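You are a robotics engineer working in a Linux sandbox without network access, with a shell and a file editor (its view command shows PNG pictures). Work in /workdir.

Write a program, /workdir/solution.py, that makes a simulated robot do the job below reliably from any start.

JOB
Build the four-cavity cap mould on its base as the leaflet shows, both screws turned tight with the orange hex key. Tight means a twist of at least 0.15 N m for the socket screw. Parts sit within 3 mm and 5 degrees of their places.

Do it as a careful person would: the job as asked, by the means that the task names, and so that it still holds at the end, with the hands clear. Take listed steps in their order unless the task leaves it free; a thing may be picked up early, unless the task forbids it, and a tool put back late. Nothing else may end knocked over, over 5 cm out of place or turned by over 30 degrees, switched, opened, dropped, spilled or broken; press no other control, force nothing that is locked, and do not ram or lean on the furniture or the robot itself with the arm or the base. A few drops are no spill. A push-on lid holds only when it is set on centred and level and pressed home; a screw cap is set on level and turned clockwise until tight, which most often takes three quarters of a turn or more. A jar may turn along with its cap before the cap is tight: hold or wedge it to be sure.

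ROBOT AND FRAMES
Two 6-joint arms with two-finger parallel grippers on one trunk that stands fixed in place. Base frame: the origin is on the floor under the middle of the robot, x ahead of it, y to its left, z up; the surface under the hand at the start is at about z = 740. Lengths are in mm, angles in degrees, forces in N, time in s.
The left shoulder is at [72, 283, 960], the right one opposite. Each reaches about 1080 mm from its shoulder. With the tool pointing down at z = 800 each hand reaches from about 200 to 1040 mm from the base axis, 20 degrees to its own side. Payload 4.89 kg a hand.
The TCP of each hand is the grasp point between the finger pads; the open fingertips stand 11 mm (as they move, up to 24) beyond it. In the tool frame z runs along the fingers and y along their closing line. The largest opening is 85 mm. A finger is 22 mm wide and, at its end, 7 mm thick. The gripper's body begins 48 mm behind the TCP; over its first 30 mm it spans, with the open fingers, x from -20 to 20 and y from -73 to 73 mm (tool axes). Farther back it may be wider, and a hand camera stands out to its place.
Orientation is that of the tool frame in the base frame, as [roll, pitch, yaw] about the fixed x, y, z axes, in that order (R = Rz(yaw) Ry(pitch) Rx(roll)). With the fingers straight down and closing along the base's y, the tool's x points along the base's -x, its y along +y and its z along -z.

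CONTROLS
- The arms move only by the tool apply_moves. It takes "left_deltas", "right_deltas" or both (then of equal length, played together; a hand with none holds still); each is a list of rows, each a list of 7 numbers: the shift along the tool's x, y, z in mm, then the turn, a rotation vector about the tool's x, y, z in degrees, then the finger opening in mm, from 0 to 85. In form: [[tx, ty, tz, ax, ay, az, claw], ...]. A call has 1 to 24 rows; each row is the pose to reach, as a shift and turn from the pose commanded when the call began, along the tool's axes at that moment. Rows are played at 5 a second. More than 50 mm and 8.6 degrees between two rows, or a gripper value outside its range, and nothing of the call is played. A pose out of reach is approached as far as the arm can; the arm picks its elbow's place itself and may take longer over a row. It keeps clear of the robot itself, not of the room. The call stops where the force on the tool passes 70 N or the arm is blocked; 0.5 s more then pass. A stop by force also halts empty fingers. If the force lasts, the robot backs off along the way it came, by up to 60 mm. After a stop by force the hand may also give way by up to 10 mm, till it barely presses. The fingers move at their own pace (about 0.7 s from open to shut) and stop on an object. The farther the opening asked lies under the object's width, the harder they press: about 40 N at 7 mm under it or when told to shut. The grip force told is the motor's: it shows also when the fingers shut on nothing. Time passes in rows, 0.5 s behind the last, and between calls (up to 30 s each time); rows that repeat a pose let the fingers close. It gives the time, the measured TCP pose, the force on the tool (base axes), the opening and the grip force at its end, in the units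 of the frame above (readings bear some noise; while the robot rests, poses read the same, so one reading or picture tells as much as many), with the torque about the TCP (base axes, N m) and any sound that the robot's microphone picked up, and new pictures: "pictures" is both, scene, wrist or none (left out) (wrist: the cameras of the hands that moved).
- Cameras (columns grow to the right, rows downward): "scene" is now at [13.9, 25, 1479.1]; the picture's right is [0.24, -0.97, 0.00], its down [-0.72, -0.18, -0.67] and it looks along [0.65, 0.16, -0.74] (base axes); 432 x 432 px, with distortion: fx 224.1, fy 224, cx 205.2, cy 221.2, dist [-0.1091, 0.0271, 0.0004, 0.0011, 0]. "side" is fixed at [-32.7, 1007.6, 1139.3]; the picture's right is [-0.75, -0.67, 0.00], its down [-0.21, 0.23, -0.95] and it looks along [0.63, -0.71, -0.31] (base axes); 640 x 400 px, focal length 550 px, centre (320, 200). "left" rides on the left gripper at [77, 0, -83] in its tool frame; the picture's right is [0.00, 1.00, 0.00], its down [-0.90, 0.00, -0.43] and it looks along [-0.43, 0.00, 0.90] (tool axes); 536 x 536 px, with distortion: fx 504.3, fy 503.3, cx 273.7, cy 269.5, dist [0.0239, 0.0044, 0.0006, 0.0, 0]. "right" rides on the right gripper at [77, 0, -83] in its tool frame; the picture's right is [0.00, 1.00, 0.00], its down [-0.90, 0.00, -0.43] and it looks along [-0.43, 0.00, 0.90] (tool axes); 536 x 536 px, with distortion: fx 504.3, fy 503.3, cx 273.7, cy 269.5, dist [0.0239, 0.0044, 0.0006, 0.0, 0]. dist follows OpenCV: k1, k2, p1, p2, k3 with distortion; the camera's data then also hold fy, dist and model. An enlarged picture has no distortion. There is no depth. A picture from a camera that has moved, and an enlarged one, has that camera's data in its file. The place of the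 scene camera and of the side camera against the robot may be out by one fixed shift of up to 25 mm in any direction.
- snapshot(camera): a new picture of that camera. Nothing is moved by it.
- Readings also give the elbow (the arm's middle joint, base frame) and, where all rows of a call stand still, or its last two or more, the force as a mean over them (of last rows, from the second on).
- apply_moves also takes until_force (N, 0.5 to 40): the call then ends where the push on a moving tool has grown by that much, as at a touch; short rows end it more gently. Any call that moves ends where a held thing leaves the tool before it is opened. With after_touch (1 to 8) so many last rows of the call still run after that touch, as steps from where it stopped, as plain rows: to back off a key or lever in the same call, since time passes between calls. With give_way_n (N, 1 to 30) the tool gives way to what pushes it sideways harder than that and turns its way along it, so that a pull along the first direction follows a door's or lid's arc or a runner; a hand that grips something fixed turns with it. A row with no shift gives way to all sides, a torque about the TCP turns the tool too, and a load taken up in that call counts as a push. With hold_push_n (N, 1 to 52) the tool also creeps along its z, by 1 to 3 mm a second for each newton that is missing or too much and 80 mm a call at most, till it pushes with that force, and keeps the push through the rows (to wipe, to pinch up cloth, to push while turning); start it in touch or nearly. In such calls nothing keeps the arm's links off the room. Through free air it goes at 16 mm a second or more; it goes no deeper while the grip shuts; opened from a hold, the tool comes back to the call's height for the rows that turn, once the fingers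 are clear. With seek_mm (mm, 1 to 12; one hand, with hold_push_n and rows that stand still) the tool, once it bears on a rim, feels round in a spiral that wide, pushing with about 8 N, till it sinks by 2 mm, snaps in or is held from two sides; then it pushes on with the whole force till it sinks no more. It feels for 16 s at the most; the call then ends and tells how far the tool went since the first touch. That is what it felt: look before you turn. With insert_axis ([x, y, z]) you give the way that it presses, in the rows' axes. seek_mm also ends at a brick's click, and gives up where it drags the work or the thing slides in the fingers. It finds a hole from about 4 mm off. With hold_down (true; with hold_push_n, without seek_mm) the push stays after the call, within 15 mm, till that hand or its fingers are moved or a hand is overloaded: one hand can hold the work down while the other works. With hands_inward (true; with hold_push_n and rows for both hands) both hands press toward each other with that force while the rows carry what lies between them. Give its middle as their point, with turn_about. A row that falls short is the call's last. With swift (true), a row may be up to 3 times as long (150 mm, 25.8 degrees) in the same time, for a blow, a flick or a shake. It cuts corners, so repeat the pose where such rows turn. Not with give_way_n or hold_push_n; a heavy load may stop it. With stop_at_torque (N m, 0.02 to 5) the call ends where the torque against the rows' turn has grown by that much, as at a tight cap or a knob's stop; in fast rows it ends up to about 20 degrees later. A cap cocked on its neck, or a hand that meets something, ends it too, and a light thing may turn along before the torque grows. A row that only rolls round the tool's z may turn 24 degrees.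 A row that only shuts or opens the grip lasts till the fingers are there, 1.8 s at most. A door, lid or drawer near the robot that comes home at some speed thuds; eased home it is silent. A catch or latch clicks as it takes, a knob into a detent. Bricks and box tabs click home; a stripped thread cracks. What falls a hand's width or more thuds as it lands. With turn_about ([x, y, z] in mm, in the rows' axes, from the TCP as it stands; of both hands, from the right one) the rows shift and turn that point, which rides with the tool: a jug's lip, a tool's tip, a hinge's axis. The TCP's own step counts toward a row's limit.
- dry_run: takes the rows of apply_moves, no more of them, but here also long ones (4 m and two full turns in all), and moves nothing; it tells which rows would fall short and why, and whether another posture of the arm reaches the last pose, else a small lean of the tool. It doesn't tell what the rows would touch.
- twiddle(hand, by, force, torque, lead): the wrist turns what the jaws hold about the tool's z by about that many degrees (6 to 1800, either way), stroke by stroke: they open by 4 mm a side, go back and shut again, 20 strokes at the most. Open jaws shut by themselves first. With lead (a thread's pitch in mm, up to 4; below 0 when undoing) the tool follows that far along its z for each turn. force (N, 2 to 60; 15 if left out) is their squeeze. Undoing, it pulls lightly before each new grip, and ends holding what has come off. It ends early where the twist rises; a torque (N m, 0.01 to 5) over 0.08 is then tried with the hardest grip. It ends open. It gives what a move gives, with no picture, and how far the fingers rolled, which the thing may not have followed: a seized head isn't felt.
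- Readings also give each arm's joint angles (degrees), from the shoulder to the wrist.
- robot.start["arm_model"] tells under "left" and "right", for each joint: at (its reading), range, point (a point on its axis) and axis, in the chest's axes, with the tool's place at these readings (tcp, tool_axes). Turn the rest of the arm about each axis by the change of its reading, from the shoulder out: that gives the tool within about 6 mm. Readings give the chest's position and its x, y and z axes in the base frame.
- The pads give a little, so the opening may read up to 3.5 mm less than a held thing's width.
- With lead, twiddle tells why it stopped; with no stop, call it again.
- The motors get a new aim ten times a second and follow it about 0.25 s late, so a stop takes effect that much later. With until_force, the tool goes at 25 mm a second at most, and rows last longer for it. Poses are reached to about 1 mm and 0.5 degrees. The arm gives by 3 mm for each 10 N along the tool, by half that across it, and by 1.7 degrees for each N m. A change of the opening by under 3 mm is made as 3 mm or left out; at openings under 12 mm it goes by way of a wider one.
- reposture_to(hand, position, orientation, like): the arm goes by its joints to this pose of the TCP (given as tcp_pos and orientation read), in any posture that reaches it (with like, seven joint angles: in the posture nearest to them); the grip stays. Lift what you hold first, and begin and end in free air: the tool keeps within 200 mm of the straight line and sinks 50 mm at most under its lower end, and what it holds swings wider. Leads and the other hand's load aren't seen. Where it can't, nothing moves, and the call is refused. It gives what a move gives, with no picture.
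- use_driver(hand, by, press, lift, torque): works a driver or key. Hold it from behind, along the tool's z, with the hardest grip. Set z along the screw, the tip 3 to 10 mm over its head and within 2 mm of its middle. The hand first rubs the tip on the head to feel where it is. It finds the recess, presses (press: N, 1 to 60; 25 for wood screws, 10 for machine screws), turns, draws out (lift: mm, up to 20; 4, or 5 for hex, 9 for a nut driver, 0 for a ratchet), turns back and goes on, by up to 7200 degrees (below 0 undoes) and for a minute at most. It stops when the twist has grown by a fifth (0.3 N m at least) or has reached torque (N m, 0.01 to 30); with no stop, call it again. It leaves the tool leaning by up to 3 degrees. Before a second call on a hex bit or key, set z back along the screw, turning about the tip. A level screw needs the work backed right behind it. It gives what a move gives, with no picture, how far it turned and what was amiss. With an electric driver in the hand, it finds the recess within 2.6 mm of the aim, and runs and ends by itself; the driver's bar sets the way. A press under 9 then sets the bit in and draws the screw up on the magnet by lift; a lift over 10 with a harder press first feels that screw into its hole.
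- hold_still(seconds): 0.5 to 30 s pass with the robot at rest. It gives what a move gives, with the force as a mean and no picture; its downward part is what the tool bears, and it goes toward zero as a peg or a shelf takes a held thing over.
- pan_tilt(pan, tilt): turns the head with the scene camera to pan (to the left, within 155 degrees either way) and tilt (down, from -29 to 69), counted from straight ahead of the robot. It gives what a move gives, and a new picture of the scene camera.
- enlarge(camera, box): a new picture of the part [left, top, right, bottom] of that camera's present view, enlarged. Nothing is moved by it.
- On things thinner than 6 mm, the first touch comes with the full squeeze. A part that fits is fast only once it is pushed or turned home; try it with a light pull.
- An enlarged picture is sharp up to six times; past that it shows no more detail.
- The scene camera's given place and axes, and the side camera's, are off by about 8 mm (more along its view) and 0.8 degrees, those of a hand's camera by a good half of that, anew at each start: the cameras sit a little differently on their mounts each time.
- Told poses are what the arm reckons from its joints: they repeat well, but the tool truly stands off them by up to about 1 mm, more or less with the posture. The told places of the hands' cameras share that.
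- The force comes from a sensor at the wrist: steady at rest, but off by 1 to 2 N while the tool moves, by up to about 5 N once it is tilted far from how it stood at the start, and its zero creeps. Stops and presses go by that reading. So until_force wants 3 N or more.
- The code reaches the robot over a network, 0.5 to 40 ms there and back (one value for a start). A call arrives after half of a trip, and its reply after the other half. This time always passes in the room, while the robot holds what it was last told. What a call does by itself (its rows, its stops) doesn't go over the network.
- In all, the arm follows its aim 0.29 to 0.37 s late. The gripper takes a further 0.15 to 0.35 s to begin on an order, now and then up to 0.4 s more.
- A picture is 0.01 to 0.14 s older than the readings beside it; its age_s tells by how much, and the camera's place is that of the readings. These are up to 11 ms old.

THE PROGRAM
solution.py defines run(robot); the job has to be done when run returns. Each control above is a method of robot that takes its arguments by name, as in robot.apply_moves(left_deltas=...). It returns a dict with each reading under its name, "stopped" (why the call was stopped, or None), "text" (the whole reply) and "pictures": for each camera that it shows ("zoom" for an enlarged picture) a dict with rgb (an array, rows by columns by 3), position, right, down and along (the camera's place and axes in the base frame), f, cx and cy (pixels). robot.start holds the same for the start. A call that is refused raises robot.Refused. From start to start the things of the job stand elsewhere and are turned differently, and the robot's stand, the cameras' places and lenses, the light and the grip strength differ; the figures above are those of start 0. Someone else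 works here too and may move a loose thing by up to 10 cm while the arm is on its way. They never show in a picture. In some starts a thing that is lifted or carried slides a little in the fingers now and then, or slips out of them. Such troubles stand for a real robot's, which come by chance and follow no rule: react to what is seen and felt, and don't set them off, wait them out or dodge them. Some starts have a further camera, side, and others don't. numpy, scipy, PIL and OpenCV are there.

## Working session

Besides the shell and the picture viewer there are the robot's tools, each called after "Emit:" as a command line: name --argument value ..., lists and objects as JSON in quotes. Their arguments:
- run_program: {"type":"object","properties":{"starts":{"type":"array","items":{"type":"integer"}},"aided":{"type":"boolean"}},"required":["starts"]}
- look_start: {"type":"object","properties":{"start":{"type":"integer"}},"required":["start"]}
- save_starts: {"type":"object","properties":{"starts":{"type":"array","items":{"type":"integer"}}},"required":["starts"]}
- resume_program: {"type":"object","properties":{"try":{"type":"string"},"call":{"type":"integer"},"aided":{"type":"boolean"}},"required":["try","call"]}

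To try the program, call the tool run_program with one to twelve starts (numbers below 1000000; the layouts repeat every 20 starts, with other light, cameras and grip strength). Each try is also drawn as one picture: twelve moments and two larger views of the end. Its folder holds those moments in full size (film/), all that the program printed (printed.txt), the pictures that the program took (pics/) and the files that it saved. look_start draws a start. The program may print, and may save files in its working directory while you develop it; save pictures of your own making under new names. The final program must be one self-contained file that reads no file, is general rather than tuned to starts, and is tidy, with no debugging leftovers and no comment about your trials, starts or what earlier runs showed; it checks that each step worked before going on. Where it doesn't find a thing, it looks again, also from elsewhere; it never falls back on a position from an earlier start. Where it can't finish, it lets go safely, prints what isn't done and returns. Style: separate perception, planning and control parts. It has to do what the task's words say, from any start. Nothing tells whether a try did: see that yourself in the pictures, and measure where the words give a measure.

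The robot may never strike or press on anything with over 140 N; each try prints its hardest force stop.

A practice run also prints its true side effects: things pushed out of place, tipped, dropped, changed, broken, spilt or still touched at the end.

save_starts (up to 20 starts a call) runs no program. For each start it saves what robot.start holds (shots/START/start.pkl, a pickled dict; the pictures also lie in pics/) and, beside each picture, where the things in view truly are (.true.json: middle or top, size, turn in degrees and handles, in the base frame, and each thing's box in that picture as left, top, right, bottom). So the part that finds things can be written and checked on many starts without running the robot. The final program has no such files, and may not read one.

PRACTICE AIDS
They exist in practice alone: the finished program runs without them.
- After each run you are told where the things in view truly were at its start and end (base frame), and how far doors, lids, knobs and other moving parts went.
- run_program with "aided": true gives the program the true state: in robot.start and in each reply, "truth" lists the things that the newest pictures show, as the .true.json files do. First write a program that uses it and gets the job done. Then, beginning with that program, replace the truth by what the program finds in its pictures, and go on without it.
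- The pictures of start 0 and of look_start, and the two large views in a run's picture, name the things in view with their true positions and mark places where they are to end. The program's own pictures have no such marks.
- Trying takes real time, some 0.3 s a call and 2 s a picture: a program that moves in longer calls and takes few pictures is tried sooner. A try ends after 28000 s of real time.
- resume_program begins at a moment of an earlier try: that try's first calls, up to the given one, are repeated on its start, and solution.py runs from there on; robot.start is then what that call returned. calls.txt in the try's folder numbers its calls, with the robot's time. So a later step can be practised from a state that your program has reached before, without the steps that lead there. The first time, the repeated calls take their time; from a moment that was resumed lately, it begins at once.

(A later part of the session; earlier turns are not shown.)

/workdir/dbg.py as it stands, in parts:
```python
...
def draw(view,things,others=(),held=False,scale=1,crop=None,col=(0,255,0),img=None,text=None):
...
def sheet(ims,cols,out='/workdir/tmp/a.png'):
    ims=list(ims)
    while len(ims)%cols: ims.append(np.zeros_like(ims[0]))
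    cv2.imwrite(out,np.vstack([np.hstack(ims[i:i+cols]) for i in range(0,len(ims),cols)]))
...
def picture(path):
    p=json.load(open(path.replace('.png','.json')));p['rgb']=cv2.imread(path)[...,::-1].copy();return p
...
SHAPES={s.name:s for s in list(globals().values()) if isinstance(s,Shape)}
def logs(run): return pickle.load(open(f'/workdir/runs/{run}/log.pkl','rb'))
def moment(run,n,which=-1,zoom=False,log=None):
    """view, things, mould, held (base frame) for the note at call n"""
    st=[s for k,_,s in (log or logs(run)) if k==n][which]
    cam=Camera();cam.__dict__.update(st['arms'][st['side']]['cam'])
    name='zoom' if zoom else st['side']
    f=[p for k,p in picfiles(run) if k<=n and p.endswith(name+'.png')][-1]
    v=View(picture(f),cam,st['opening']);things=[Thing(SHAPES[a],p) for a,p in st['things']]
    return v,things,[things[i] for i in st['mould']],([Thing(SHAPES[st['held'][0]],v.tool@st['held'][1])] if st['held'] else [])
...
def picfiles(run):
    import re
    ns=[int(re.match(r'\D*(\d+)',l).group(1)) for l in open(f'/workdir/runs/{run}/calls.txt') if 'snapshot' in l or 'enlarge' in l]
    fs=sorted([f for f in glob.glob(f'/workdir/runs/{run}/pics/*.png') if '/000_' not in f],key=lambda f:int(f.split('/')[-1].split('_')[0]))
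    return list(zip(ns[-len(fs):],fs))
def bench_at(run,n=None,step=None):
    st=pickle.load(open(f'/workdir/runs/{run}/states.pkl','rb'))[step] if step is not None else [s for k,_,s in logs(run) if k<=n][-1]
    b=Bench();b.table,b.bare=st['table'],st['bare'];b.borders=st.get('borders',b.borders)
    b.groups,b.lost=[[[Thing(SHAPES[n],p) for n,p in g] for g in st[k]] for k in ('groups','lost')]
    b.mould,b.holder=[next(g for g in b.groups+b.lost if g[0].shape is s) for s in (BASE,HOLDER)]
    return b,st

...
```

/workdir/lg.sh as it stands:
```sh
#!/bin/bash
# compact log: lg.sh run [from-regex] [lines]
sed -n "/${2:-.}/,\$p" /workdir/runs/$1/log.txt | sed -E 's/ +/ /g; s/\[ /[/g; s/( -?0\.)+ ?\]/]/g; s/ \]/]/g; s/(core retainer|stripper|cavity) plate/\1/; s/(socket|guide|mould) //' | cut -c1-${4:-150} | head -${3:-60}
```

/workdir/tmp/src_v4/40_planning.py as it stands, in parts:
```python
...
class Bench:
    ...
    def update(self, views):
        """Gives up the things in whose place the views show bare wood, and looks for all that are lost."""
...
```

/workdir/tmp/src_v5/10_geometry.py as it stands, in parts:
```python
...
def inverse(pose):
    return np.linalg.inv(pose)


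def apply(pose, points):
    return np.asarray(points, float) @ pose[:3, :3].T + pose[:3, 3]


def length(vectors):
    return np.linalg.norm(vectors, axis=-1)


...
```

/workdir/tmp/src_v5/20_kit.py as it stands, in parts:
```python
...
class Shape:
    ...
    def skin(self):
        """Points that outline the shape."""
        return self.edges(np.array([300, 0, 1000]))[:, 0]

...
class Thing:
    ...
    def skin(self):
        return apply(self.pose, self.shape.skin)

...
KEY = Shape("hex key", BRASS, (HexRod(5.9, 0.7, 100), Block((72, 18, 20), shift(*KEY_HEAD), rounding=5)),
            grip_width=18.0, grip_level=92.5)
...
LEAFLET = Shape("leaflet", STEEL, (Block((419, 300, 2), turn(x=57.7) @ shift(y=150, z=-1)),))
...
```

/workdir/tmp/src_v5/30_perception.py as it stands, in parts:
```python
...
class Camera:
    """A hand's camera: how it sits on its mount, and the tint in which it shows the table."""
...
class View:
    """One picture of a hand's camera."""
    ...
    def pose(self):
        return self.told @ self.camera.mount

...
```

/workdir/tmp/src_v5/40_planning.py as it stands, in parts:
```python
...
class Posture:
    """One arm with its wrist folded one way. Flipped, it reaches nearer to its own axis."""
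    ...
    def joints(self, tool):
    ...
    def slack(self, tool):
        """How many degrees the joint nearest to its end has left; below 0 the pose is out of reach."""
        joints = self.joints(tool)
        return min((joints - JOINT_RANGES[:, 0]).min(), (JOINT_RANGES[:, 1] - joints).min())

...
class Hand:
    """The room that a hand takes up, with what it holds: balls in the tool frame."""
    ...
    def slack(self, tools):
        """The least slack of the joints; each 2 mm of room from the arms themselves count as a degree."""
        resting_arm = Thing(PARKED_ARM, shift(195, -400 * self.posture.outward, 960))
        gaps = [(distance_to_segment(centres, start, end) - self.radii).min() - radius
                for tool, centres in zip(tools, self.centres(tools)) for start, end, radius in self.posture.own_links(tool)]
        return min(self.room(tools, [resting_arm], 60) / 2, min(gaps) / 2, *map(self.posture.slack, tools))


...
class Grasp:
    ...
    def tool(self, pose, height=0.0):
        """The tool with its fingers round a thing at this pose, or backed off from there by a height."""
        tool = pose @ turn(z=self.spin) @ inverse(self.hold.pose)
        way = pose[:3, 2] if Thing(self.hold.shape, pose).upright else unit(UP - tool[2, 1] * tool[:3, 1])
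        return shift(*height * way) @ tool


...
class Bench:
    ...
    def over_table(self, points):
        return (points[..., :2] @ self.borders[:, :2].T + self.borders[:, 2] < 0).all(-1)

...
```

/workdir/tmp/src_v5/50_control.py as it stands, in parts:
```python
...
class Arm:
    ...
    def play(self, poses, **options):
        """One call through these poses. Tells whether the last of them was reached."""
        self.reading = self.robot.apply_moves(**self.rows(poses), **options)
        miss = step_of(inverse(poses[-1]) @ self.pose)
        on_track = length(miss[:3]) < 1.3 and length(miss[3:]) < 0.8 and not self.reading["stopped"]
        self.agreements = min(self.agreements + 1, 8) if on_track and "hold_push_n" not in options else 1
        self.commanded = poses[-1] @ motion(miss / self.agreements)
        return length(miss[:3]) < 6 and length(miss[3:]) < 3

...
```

View /workdir/tmp/a.png

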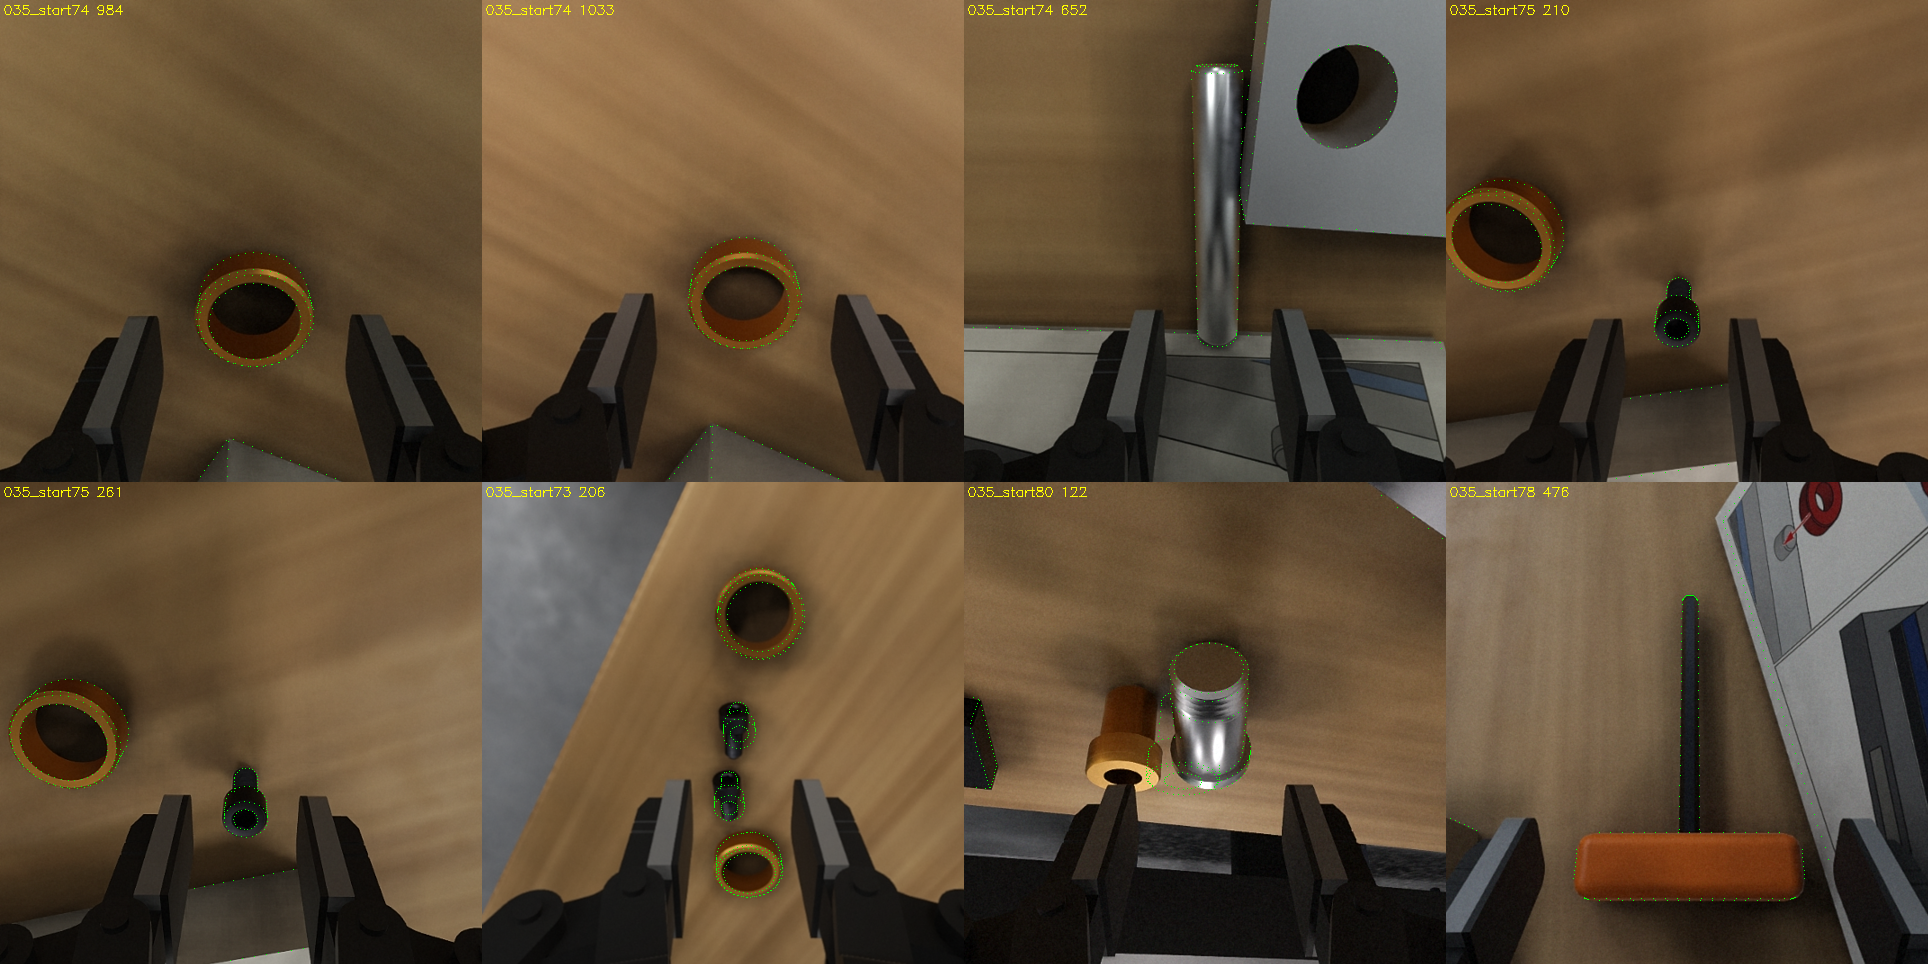

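```bash
cd /workdir && python3 -c "
from dbg import *
for run,n,dz in [('035_start74',984,16.5),('035_start74',1033,16.5),('035_start75',210,16.5),('035_start75',261,16.5)]:
    v,things,m,h=moment(run,n);key=[t for t in things if t.shape is KEY][0]
    p=apply(inverse(v.tool),key.skin);p=p[key.skin[:,2]>845];i=length(p[:,:2]).argmin();print(run,n,p[i],length(p[i,:2]),p[:,2].min(),p[:,2].min()-dz)
ims=[]
pf=picfiles('035_start73')
for k,f in pf[2:6]: ims.append(cv2.imread(f))
f=cv2.imread('runs/035_start73/pics/000_scene.png');ims.append(cv2.resize(f,(536,536)))
ims.append(cv2.resize(cv2.imread('start0/pics/000_side.png')[0:268,150:418],(536,536),interpolation=cv2.INTER_CUBIC))
sheet(ims,3)
"; grep -h '!' runs/035_start7[28]/log.txt runs/035_start83/log.txt | grep -v "torque grew\|fall short\|left the tool" | cut -c1-200 | head -30
```

```text
035_start74 984 [-55.01   8.8  -69.76] 55.71135700215216 -79.78922354067072 -96.28922354067072
035_start74 1033 [-55.54   8.61 -80.72] 56.20757968655082 -80.78522359686895 -97.28522359686895
035_start75 210 [-33.36   4.88 -63.86] 33.71515738441725 -67.37589083001114 -83.87589083001114
035_start75 261 [-36.42   7.39 -53.72] 37.16694675461166 -66.90312666002967 -83.40312666002967
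   ! 138 
   ! 445 
   ! 589 stops so far: 1, the hardest at 80 N | stopped in row 16 (left hand): the force on the tool passed its limit at 80 N (the readings are from after the stop); the commanded pose is now the meas
   ! 592 stops so far: 2, the hardest at 82 N | stopped in row 10 (left hand): the force on the tool passed its limit at 82 N (the readings are from after the stop); the commanded pose is now the meas
   ! 594 stops so far: 3, the hardest at 82 N | stopped in row 3 (left hand): the force on the tool passed its limit at 77 N (the readings are from after the stop); the commanded pose is now the measu
   ! 602 stops so far: 4, the hardest at 82 N | stopped in row 14 (left hand): the force on the tool passed its limit at 81 N (the readings are from after the stop); the commanded pose is now the meas
   ! 604 stops so far: 5, the hardest at 82 N | stopped in row 5 (left hand): the force on the tool passed its limit at 70 N (the readings are from after the stop); the commanded pose is now the measu
   ! 615 stops so far: 6, the hardest at 82 N | stopped in row 5 (left hand): the force on the tool passed its limit at 70 N (the readings are from after the stop); the commanded pose is now the measu
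   ! 617 stops so far: 7, the hardest at 97 N | stopped in row 5 (left hand): the force on the tool passed its limit at 97 N (the readings are from after the stop); the commanded pose is now the measu
   ! 624 stops so far: 8, the hardest at 97 N | stopped in row 14 (left hand): the force on the tool passed its limit at 70 N (the readings are from after the stop); the commanded pose is now the meas
   ! 626 stops so far: 9, the hardest at 97 N | stopped in row 6 (left hand): the force on the tool passed its limit at 70 N (the readings are from after the stop); the commanded pose is now the measu
   ! 161 stops so far: 1, the hardest at 78 N | stopped in row 5 (right hand): the force on the tool passed its limit at 78 N (the readings are from after the stop); the commanded pose is now the meas
   ! 163 stops so far: 2, the hardest at 78 N | stopped in row 3 (right hand): the force on the tool passed its limit at 70 N (the readings are from after the stop); the commanded pose is now the meas
   ! 165 stops so far: 3, the hardest at 78 N | stopped in row 10 (right hand): the force on the tool passed its limit at 76 N (the readings are from after the stop); the commanded pose is now the mea
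   ! 170 stops so far: 4, the hardest at 79 N | stopped in row 6 (right hand): the force on the tool passed its limit at 79 N (the readings are from after the stop); the commanded pose is now the meas
   ! 172 stops so far: 5, the hardest at 79 N | stopped in row 7 (right hand): the force on the tool passed its limit at 70 N (the readings are from after the stop); the commanded pose is now the meas
   ! 180 stops so far: 6, the hardest at 79 N | stopped in row 9 (right hand): the force on the tool passed its limit at 70 N (the readings are from after the stop); the commanded pose is now the meas
   ! 283 stops so far: 6, the hardest at 79 N
   ! 446 stops so far: 6, the hardest at 79 N
   ! 1013 stops so far: 6, the hardest at 79 N
   ! 1071 stops so far: 6, the hardest at 79 N
   ! 213 
   ! 541 stops so far: 1, the hardest at 70 N | stopped in row 4 (left hand): the force on the tool passed its limit at 70 N (the readings are from after the stop); the commanded pose is now the measu
   ! 543 stops so far: 2, the hardest at 70 N | stopped in row 8 (left hand): the force on the tool passed its limit at 70 N (the readings are from after the stop); the commanded pose is now the measu
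   ! 573 stops so far: 3, the hardest at 72 N | stopped in row 4 (right hand): the force on the tool passed its limit at 72 N (the readings are from after the stop); the commanded pose is now the meas
   ! 575 stops so far: 4, the hardest at 72 N | stopped in row 6 (right hand): the force on the tool passed its limit at 70 N (the readings are from after the stop); the commanded pose is now the meas
   ! 577 stops so far: 5, the hardest at 72 N | stopped in row 7 (right hand): the force on the tool passed its limit at 70 N (the readings are from after the stop); the commanded pose is now the meas
   ! 579 stops so far: 6, the hardest at 75 N | stopped in row 19 (right hand): the force on the tool passed its limit at 75 N (the readings are from after the stop); the commanded pose is now the mea
   ! 615 stops so far: 7, the hardest at 75 N | stopped in row 16 (right hand): the force on the tool passed its limit at 70 N (the readings are from after the stop); the commanded pose is now the mea
   ! 617 stops so far: 8, the hardest at 75 N | stopped in row 21 (right hand): the force on the tool passed its limit at 70 N (the readings are from after the stop); the commanded pose is now the mea
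```

View /workdir/tmp/a.png

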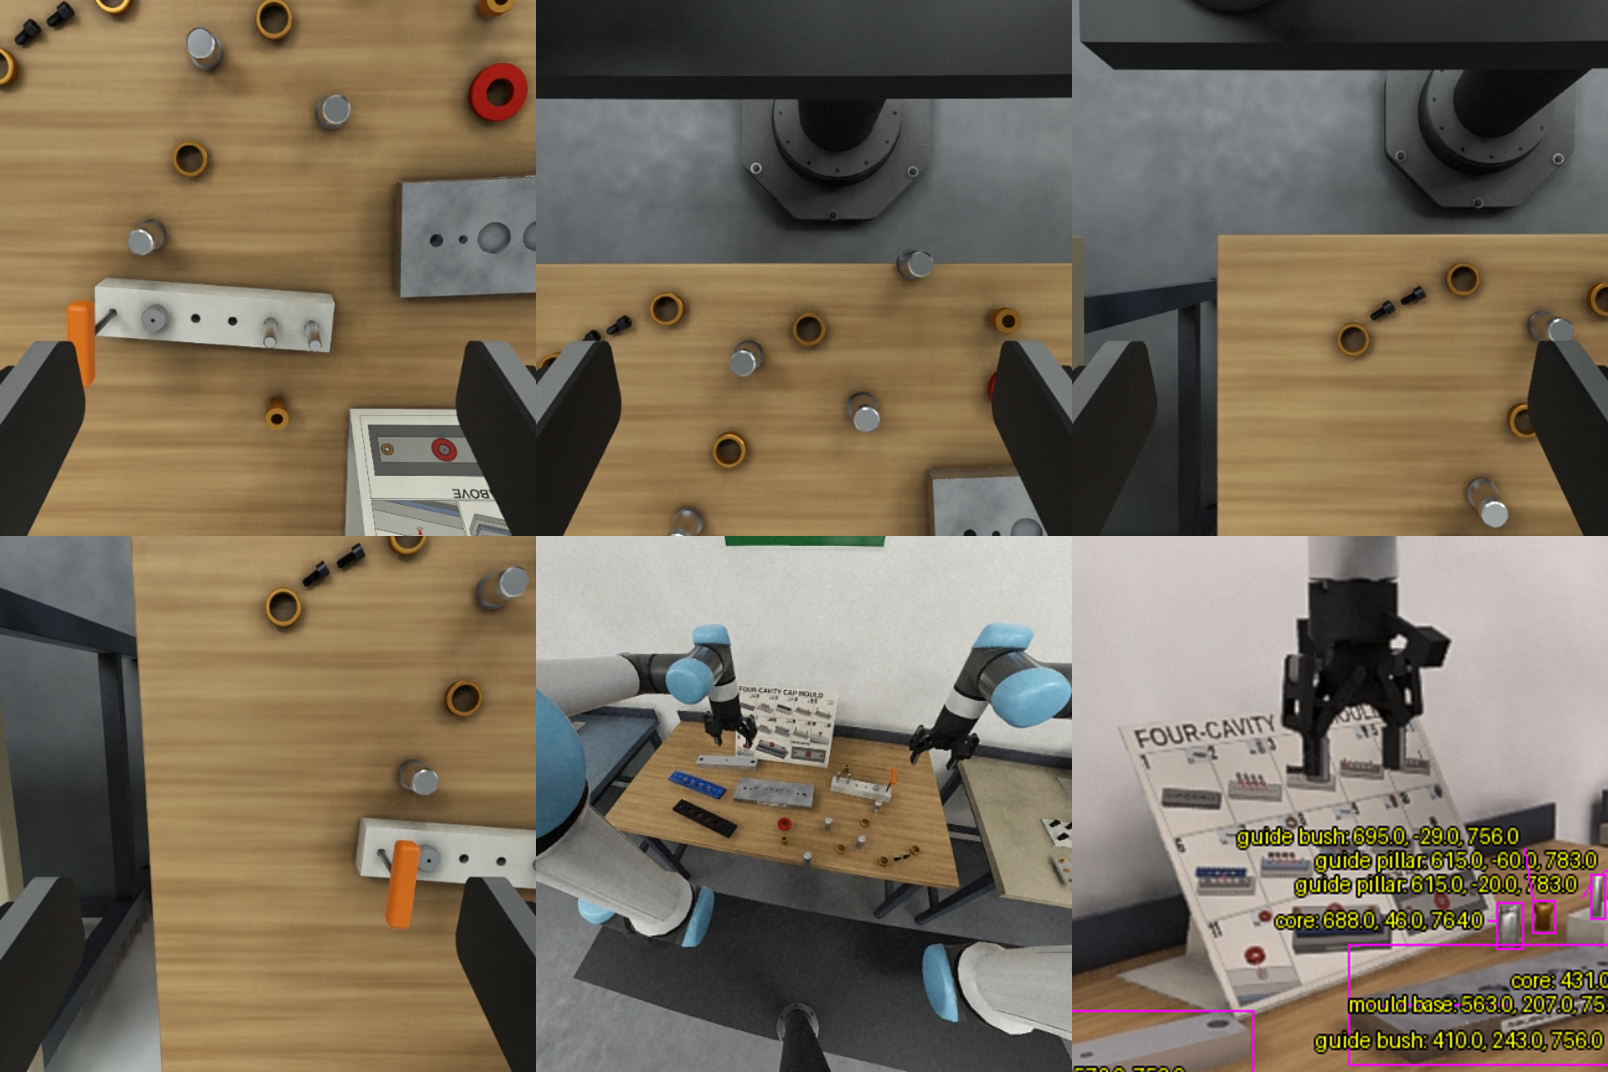

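```bash
cd /workdir && ./lg.sh 035_start78 'core is not where' 24 330 | sed 's/(the readings.*//'; sed -n 155,186p runs/035_start78/calls.txt | tr '\n' ';' | sed 's/apply_moves/m/g; s/snapshot/S/g'; python3 -c "
from dbg import *
for run,a,b in [('035_start78',140,190),('035_start72',580,630),('035_start83',530,585)]:
  print(run)
  for k,f in picfiles(run):
    if a<=k<=b and 'zoom' not in f:
        v=View(picture(f),Camera(),85);side=f.split('_')[-1][:-4];P=Posture(side)
        print(k,side,v.tool[:3,3].round(),P.joints(v.tool).round(),round(Hand(P,85).slack([v.tool])))
"
```

```text
the core is not where it was; trying again
 159 examine core 0.70 [723.48 -125.92 768.04] [872.57 -116.51 822.27] 32.76
 ! 161 stops so far: 1, the hardest at 78 N | stopped in row 5 (right hand): the force on the tool passed its limit at 78 N 
 ! 163 stops so far: 2, the hardest at 78 N | stopped in row 3 (right hand): the force on the tool passed its limit at 70 N 
 ! 165 stops so far: 3, the hardest at 78 N | stopped in row 10 (right hand): the force on the tool passed its limit at 76 N 
 ! 170 stops so far: 4, the hardest at 79 N | stopped in row 6 (right hand): the force on the tool passed its limit at 79 N 
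 170 closer 0.07 [870.69 -116.99 821.18] 38.80
 ! 172 stops so far: 5, the hardest at 79 N | stopped in row 7 (right hand): the force on the tool passed its limit at 70 N 
 ! 180 stops so far: 6, the hardest at 79 N | stopped in row 9 (right hand): the force on the tool passed its limit at 70 N 
 180 examine core 0.67 [839.48 -145.92 818.04] [721.31 -120.11 763.71] 0.57
 192 closer 0.70 [720.62 -119.84 763.28] 0.11
#4 fit the core call 192 t 365.5 right
 192 grasp left False 0 7 1.33
 200 refit core 0.73/194 [-1.65 0.71]
 202 refit core 0.74/194 [0.07 -0.16]
 208 refit base 0.74/295 [0.12 -0.13 0. 0. 0. 0.01]
 208 own 0.87/147 [0.05 -0.14 0. 0. 0. -0.02]
 209 hold core 0.64/193 [-0.21 0.09 -0.24 0.03 0.04] 0.65/193 [0.27 0.11 -0.81 0.05 -0.16]
 214 touch 0.45 [-0.2 0.1 -0.1] [0.16 -0.08]
 217 trim core 0.67/160 [-0.07 -0.23]
#5 fit the core retainer call 217 t 410.1 left
 217 grasp left True 0 3 13.95
 223 refit core retainer 0.77/341 [0.11 -0.06 0. 0. 0. 0.1]
 225 refit core retainer 0.81/214 [0.09 0.05 0. 0. 0. -0.12]
155 289.5 s m;156 289.5 s S;157 289.5 s dry_run;158 293.0 s m;159 293.0 s S;160 316.8 s dry_run;161 318.2 s m;162 318.3 s dry_run;163 319.4 s m;164 319.4 s dry_run;165 322.2 s m;166 322.7 s dry_run;167 327.0 s m;168 327.0 s enlarge;169 327.1 s dry_run;170 328.6 s m;171 329.1 s dry_run;172 330.8 s m;173 331.1 s dry_run;174 333.2 s m;175 333.2 s S;176 333.3 s dry_run;177 336.8 s m;178 336.8 s S;179 336.9 s dry_run;180 339.0 s m;181 352.4 s dry_run;182 354.9 s m;183 354.9 s enlarge;184 354.9 s dry_run;185 358.4 s m;186 358.4 s enlarge;035_start78
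140 left [630. -95. 940.] [ 33.  39.   0.  67. 110.  94.  50.] 30
143 left [712. -94. 953.] [ 27.  45.   0.  57. 109.  83. 134.] 30
150 right [ 736. -107.  873.] [ 16.  43.   0.  70. 109.  93. 138.] 30
153 right [ 705. -115.  873.] [ 16.  36.   0.  84. 123.  94.  48.] 30
156 right [ 712. -145.  873.] [ 11.  35.   0.  86. 125.  86. -47.] 30
159 right [ 743. -137.  873.] [  11.   41.    0.   73.  110.   86. -137.] 30
175 right [ 822. -132.  924.] [ 12.  47.   0.  55. 105.  93.  48.] 30
178 right [ 827. -164.  923.] [  8.  45.   0.  59. 108.  86. -47.] 30
035_start72
581 left [ 722.   99. 1040.] [ 13.  28.   0.  72. 107.  83. 136.] 30
584 left [631.  98. 940.] [ 19.  25.   0.  91. 119.  94.  51.] 30
587 left [654. 205. 940.] [  6.  21.   0.  96. 120.  86. -51.] 30
597 left [ 723.  341. 1071.] [ -6.  22.   0.  75.  97.  86. -56.] 30
600 left [ 724.  141. 1018.] [ 13.  30.   0.  71. 104.  94.  53.] 30
607 left [ 727.  306. 1057.] [-18.  15.   0. 104. 139.  43. 117.] 30
610 left [ 734.   86. 1017.] [ 17.  35.   0.  63. 101.  94.  53.] 30
613 left [ 745.  284. 1069.] [ -1.  25.   0.  70.  98.  86. -55.] 30
622 left [ 725.  175. 1069.] [11. 28.  0. 67. 97. 94. 56.] 30
035_start83
530 left [ 558.  600. 1144.] [-32.  10.   0.  77.  77.  96. -31.] 30
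533 left [ 558.  260. 1144.] [ 3.  9.  0. 78. 75. 90.  3.] 30
536 left [ 360.  260. 1148.] [ 4. -9.  0. 95. 61. 89.  4.] 30
539 left [886. -85. 909.] [ 18.  64.   0.  37. 122.  68. 134.] 25
546 left [ 812.  154. 1059.] [ -3.  30.   0.  82. 136.  45. 124.] 30
549 left [819. -44. 940.] [24. 63.  0. 23. 89. 94. 50.] 11
552 left [ 822.  130. 1070.] [ 10.  45.   0.  38.  86.  86. -54.] 26
555 left [783. -61. 919.] [  36.   54.    0.   63.  147.  132. -130.] 30
562 right [ 855. -358.  864.] [  -6.   50.    0.   58.  104.   87. -137.] 30
565 right [ 824. -356.  863.] [ -6.  42.   0.  74. 120.  86. -47.] 30
568 right [ 826. -323.  863.] [ -2.  44.   0.  71. 119.  94.  47.] 30
571 right [ 858. -326.  863.] [ -2.  52.   0.  54. 103.  93. 137.] 30
584 right [ 509. -461.  941.] [-21.   2.   0. 118. 115.  93. 144.] 30
```

```bash
cd /workdir && python3 -c "
from dbg import *
ims=[]
for run,ks in [('035_start78',[150,175,178]),('035_start83',[539,552]),('035_start72',[597])]:
    pf=dict(picfiles(run))
    for k in ks: ims.append(cv2.resize(cv2.imread(pf[k]),(400,400)))
for run in ['035_start78','035_start83','035_start72','035_start75','035_start77','035_start82']:
    ims.append(cv2.resize(cv2.imread(f'runs/{run}/pics/000_scene.png')[60:290,100:330],(400,400),interpolation=cv2.INTER_CUBIC))
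    b,st=bench_at(run,step=1);print(run,b.bare.min(0),b.bare.max(0),[t.pose[:2,3] for t in b.things if t.shape is LEAFLET],[t.skin[:,0].max() for t in b.things if t.shape is LEAFLET],[x for x in range(0,1400,10) if b.over_table(np.array([x,-100.]))][-1])
sheet(ims,4)
"
```

```text
035_start78 [ 234.86 -343.45] [834.86 826.55] [array([637.51, 279.61])] [np.float64(823.7452285733608)] 860
035_start83 [ 294.91 -306.42] [864.91 833.58] [array([723.48, 260.08])] [np.float64(887.8664862509527)] 910
035_start72 [ 237.05 -519.79] [837.05 710.21] [array([645.31, 115.81])] [np.float64(826.1964673491582)] 860
035_start75 [ 233.13 -459.6 ] [833.13 740.4 ] [array([676.76, 130.06])] [np.float64(838.9214360637818)] 870
035_start77 [ 322.34 -339.24] [892.34 830.76] [array([770.63, 140.69])] [np.float64(940.5242224969207)] 920
035_start82 [ 236.92 -459.27] [836.92 740.73] [array([638.43, 158.71])] [np.float64(803.774256063097)] 860
```

View /workdir/tmp/a.png

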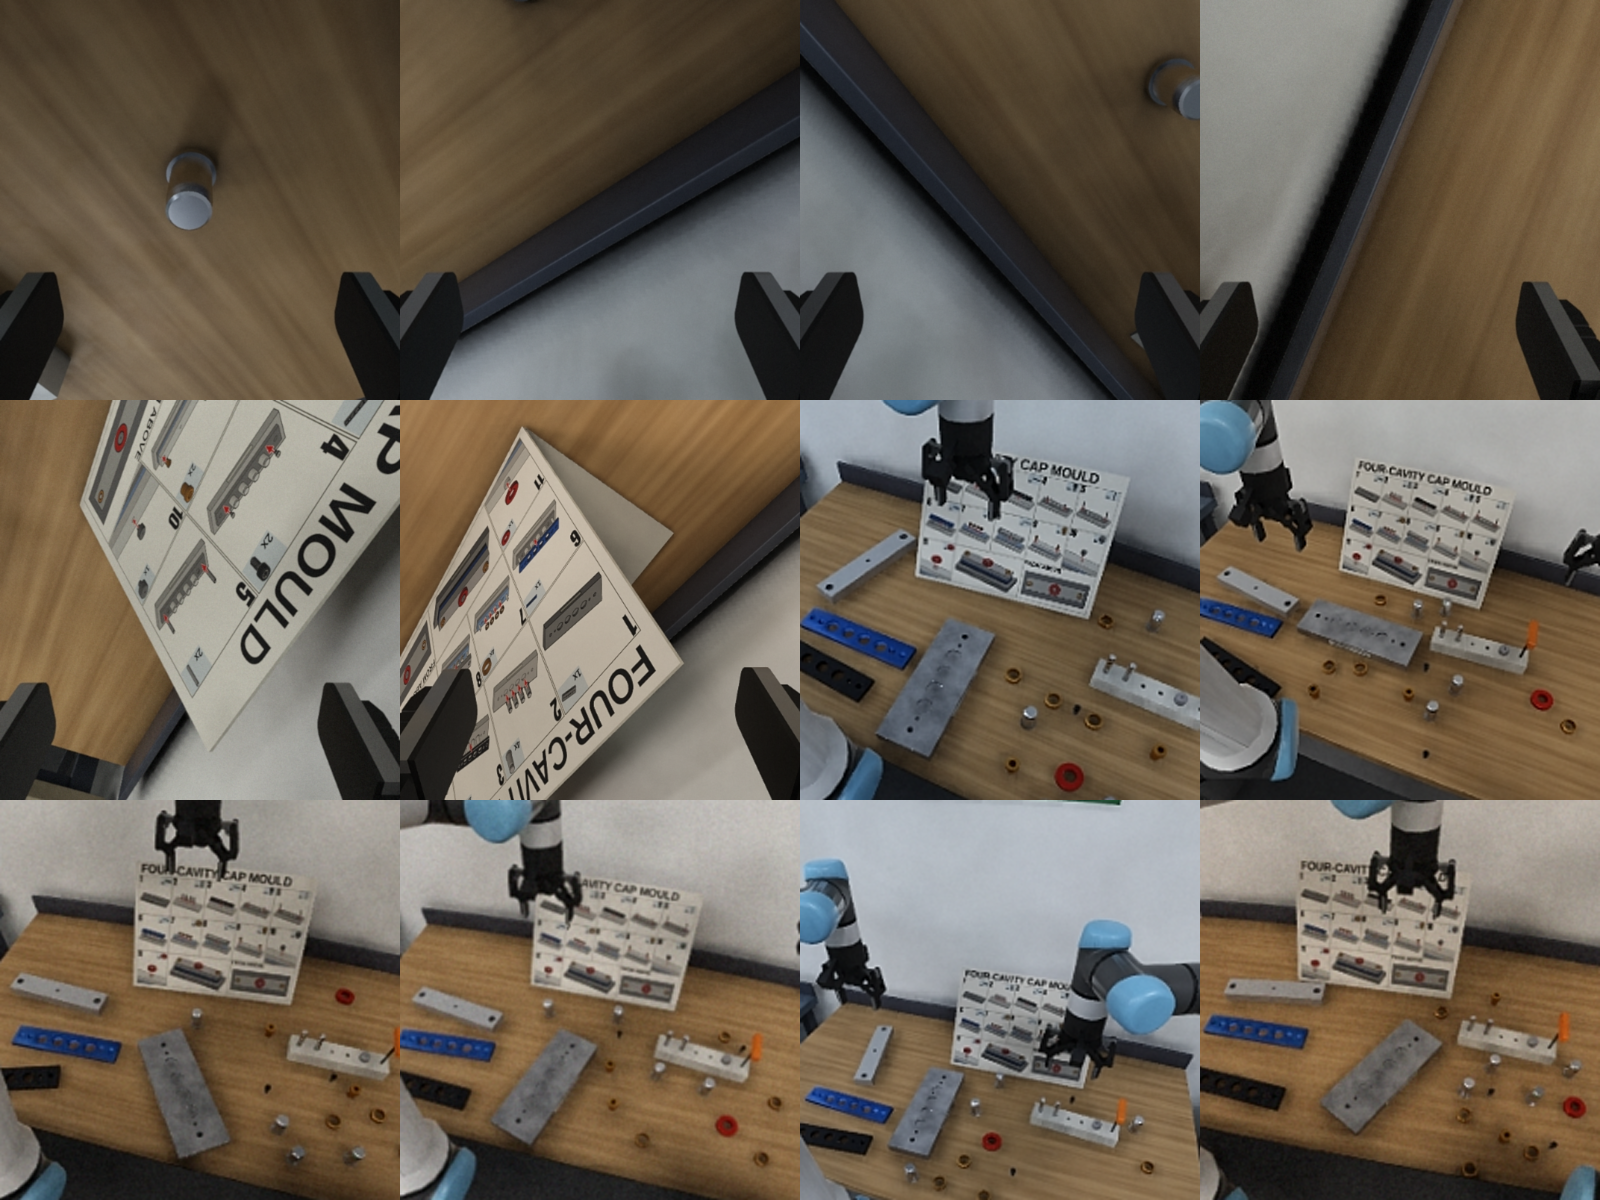

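```bash
cd /workdir && ./lg.sh 035_start82 '^#17' 34 260 | grep -v "^#" | sed 's/hand would fall short//; s/another posture.*//' ; echo; ./lg.sh 035_start75 'DROP 21' 14;  ./lg.sh 035_start80 'DROP 21' 9; ./lg.sh 035_start78 'DROP 21' 18; ./lg.sh 035_start72 'DROP 9' 7
```

```text
 811 grasp left False 0 7 10.64
 ! 812 left : row 13 (row 13: the arm would meet the robot's body; short by 15.0 mm and 0.0 degrees; no clear posture reaches the last pose from here; it does with the tool turned by [-13.0, 7.0, 0.0] degrees about the base axes)
 ! 813 left : row 15 (row 15: the arm would meet the robot's body; short by 14.0 mm and 0.0 degrees; no clear posture reaches the last pose from here; it does with the tool turned by [-13.0, 7.0, 0.0] degrees about the base axes)
the left arm has no clear way; trying again
 826 grasp right False 0 7 12.23
 ! 830 right : row 12 (row 12: the arm would meet the robot's body; short by 52.0 mm and 0.0 degrees; no clear posture reaches the last pose from here)
 ! 831 right : row 15 (row 15: the arm would meet the robot's body; short by 52.0 mm and 0.0 degrees; no clear posture reaches the last pose from here)
the right arm has no clear way; trying again
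 844 grasp left False 0 7 26.59
 ! 847 left : row 18 (row 18: the arm would meet the robot's body; short by 43.0 mm and 0.0 degrees; no clear posture reaches the last pose from here; it does with the tool turned by [8.0, 29.0, 0.0] degrees about the base axes)
 ! 848 left : row 18 (row 18: the arm would meet the robot's body; short by 43.0 mm and 0.0 degrees; no clear posture reaches the last pose from here; it does with the tool turned by [8.0, 29.0, 0.0] degrees about the base axes)
the left arm has no clear way; trying again
 861 grasp right False 0 7 30.49
 ! 864 right : row 14 (row 14: the arm would meet the robot's body; short by 48.0 mm and 0.0 degrees; no clear posture reaches the last pose from here)
 ! 865 right : row 16 (row 16: the arm would meet the robot's body; short by 48.0 mm and 0.0 degrees; no clear posture reaches the last pose from here)
the right arm has no clear way; trying again
 878 grasp right False 0 7 41.09
 ! 879 right : row 14 (row 14: the arm would meet the robot's body; short by 48.0 mm and 0.0 degrees; no clear posture reaches the last pose from here)
 ! 880 right : row 16 (row 16: the arm would meet the robot's body; short by 47.0 mm and 0.0 degrees; no clear posture reaches the last pose from here)
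the right arm has no clear way; trying again
 893 grasp left False 0 7 40.55
 ! 896 left : row 18 (row 18: the arm would meet the robot's body; short by 43.0 mm and 0.0 degrees; no clear posture reaches the last pose from here; it does with the tool turned by [26.0, 15.0, 0.0] degrees about the base axes)
 ! 897 left : row 18 (row 18: the arm would meet the robot's body; short by 43.0 mm and 0.0 degrees; no clear posture reaches the last pose from here; it does with the tool turned by [26.0, 15.0, 0.0] degrees about the base axes)
the left arm has no clear way; trying again
 910 grasp right True 0 43 14.53
 ! 916 right : row 13 (row 13: the arm would meet the robot's body; short by 47.0 mm and 0.0 degrees; no clear posture reaches the last pose from here)
 ! 917 right : row 2, 3, 4, 5, 6, 7, 15 (row 2: joint 4 at its end (1 is at the shoulder); short by 81.0 mm and 0.0 degrees; no clear posture reaches the last pose from here)

DROP 21 sprue bush call 1084 at [477.9, -47.9, 907.9]
 ! 1084 
the sprue bush slipped out of the fingers; trying again
 1113 examine sprue bush 0.43 [510.81 -112.46 788.23] [514.31 -110.68 784.78] 109.02
 1125 closer 0.51 [514.32 -110.5 784.92] 108.51
#21 fit the sprue bush call 1125 t 2063.8 right
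 1125 grasp left False 6 12 11.37
 1132 refit sprue bush 0.59/131 [0.81 0.92 -0.51 0.13 0. 0.21]
 1134 refit sprue bush 0.59/132 [0.57 0.19 -0.36 -0.21 0. -0.33]
 1141 hold sprue bush 0.71/133 [-0.22 0.42 0.2 0.02 -0.63] 0.78/125 [-1.3 0.21 1.67 0.17 -0.28]
 1159 examine sprue bush 0.50 [443.13 -99.6 752.22] [441.7 -99.74 752.13] 89.81
 1171 closer 0.52 [441.5 -99.87 752.09] 89.69
 1171 grasp left False 0 12 6.94
 1174 refit sprue bush 0.63/139 [-0.08 -0.16 0.05 0.04 0. 0.06]
DROP 21 sprue bush call 1066 at [556.5, 189.4, 904.5]
 ! 1066 
the sprue bush slipped out of the fingers; trying again
 1091 examine sprue bush 0.51 [641.96 152.19 757.86] [646.45 149.4 751.84] 89.53
 1103 closer 0.54 [646.24 149.41 751.99] 89.70
#21 fit the sprue bush call 1103 t 2044.8 left
 1103 grasp left False 12 56 14.44
 1106 refit sprue bush 0.60/136 [-0.06 0.03 0. 0. 0. 0.54]
 1108 refit sprue bush 0.64/136 [0.18 -0.05 0. 0. 0. 0.36]
DROP 21 sprue bush call 1013 at [504.9, 38.7, 906.1]
 ! 1013 stops so far: 6, the hardest at 79 N
the sprue bush slipped out of the fingers; trying again
 1038 examine sprue bush 0.52 [518.06 30.8 758.04] [518.03 28.22 753.5] 177.23
 1050 closer 0.55 [518.24 28.18 753.3] 179.01
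#21 fit the sprue bush call 1050 t 1928.5 left
 1050 grasp left False 21 56 44.99
 1054 refit sprue bush 0.58/145 [-0.18 -0.22]
 1056 refit sprue bush 0.58/145 [0.09 -0.08]
there is no free spot for the sprue bush; trying again
there is no free spot for the sprue bush; trying again
#21 fit the sprue bush call 1059 t 1958.9 left
the hand cannot bring the sprue bush to its place; trying again
there is no free spot for the sprue bush; trying again
#21 fit the sprue bush call 1059 t 1958.9 left
the hand cannot bring the sprue bush to its place; trying again
there is no free spot for the sprue bush; trying again
#21 fit the sprue bush call 1059 t 1958.9 left
DROP 9 hex key call 445 at [383.8, 144.3, 955.6]
 ! 445 
the hex key slipped out of the fingers; trying again
 470 examine hex key 0.70 [510.4 -84.33 748.2] [566.55 -87.26 749.24] 89.32
#9 tighten a screw call 470 t 860.1 left
no hand can get at the hex key; trying again
#9 tighten a screw call 482 t 901.1 left
```

```bash
cd /workdir && ./lg.sh 035_start75 ' 1174 ' 16;  ./lg.sh 035_start80 ' 1108 ' 14; ./lg.sh 035_start81 'DROP 12' 36 110; python3 -c "
from dbg import *
def at(run,n):
    st=[s for k,_,s in logs(run) if k>=n][0];k,f=[(k,f) for k,f in picfiles(run) if k<=n][-1]
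    cam=Camera();cam.__dict__.update(st['arms'][st['side']]['cam']);v=View(picture(f),cam,85)
    return cv2.resize(draw(v,[Thing(SHAPES[a],p) for a,p in st['things']],text=f'{run} {k}'),(480,480),interpolation=cv2.INTER_AREA)
sheet([at('035_start72',n) for n in (467,470)]+[at('035_start83',n) for n in (216,219,222,225)]+[at('035_start78',1038),at('035_start82',820)],4)
"
```

```text
 1174 refit sprue bush 0.63/139 [-0.08 -0.16 0.05 0.04 0. 0.06]
 1176 refit sprue bush 0.71/125 [-0.04 0.41 0.03 0.11 0. 0.17]
the sprue bush is not where it was; trying again
 1201 examine sprue bush 0.51 [440.41 -99.57 758.23] [441.79 -99.81 752.52] 89.87
 1213 closer 0.53 [441.58 -99.65 752.15] 90.09
#21 fit the sprue bush call 1213 t 2204.0 left
 1213 grasp left False 0 12 6.92
 1217 refit sprue bush 0.62/139 [0.13 -0.3 -0.08 -0.01 0. -0.01]
 1219 refit sprue bush 0.73/125 [0.11 0.32 -0.07 0.1 0. 0.16]
the sprue bush is not where it was; trying again
 1244 examine sprue bush 0.49 [440.17 -102.4 758.23] [441.75 -99.71 752.] 90.05
 1256 closer 0.56 [441.55 -99.73 752.22] 90.05
#21 fit the sprue bush call 1256 t 2272.1 left
 1256 grasp left False 0 12 6.84
 1260 refit sprue bush 0.61/139 [0.16 0.05 -0.1 0.17 0. 0.28]
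 1262 refit sprue bush 0.73/125 [0.3 0.05 -0.19 0.03 0. 0.05]
 1108 refit sprue bush 0.64/136 [0.18 -0.05 0. 0. 0. 0.36]
 1114 hold sprue bush 0.65/134 [-0.15 0.22 0.16 0. -0.35] 0.70/134 [-1.12 0.03 1.4 0. 0.54]
 1132 examine sprue bush 0.46 [655.74 143.08 751.86] [656.17 142.65 751.5] 89.51
 1144 closer 0.54 [656.01 142.68 751.32] 89.69
 1144 grasp left False 0 12 3.54
 1147 refit sprue bush 0.63/141 [-0.38 0.05 0.24 0.3 0. 0.48]
 1149 refit sprue bush 0.67/126 [-0.2 -0.15 0.13 -0.04 0. -0.07]
the sprue bush is not where it was; trying again
 1174 examine sprue bush 0.45 [654.23 143.24 757.86] [656.13 142.68 751.59] 89.54
 1186 closer 0.56 [656.09 142.67 751.66] 89.86
#21 fit the sprue bush call 1186 t 2178.9 left
 1186 grasp left False 0 12 3.54
 1190 refit sprue bush 0.62/140 [-0.19 0.15 0.12 0.09 0. 0.14]
 1192 refit sprue bush 0.67/126 [0.01 -0.08 -0.01 -0.05 0. -0.08]
```

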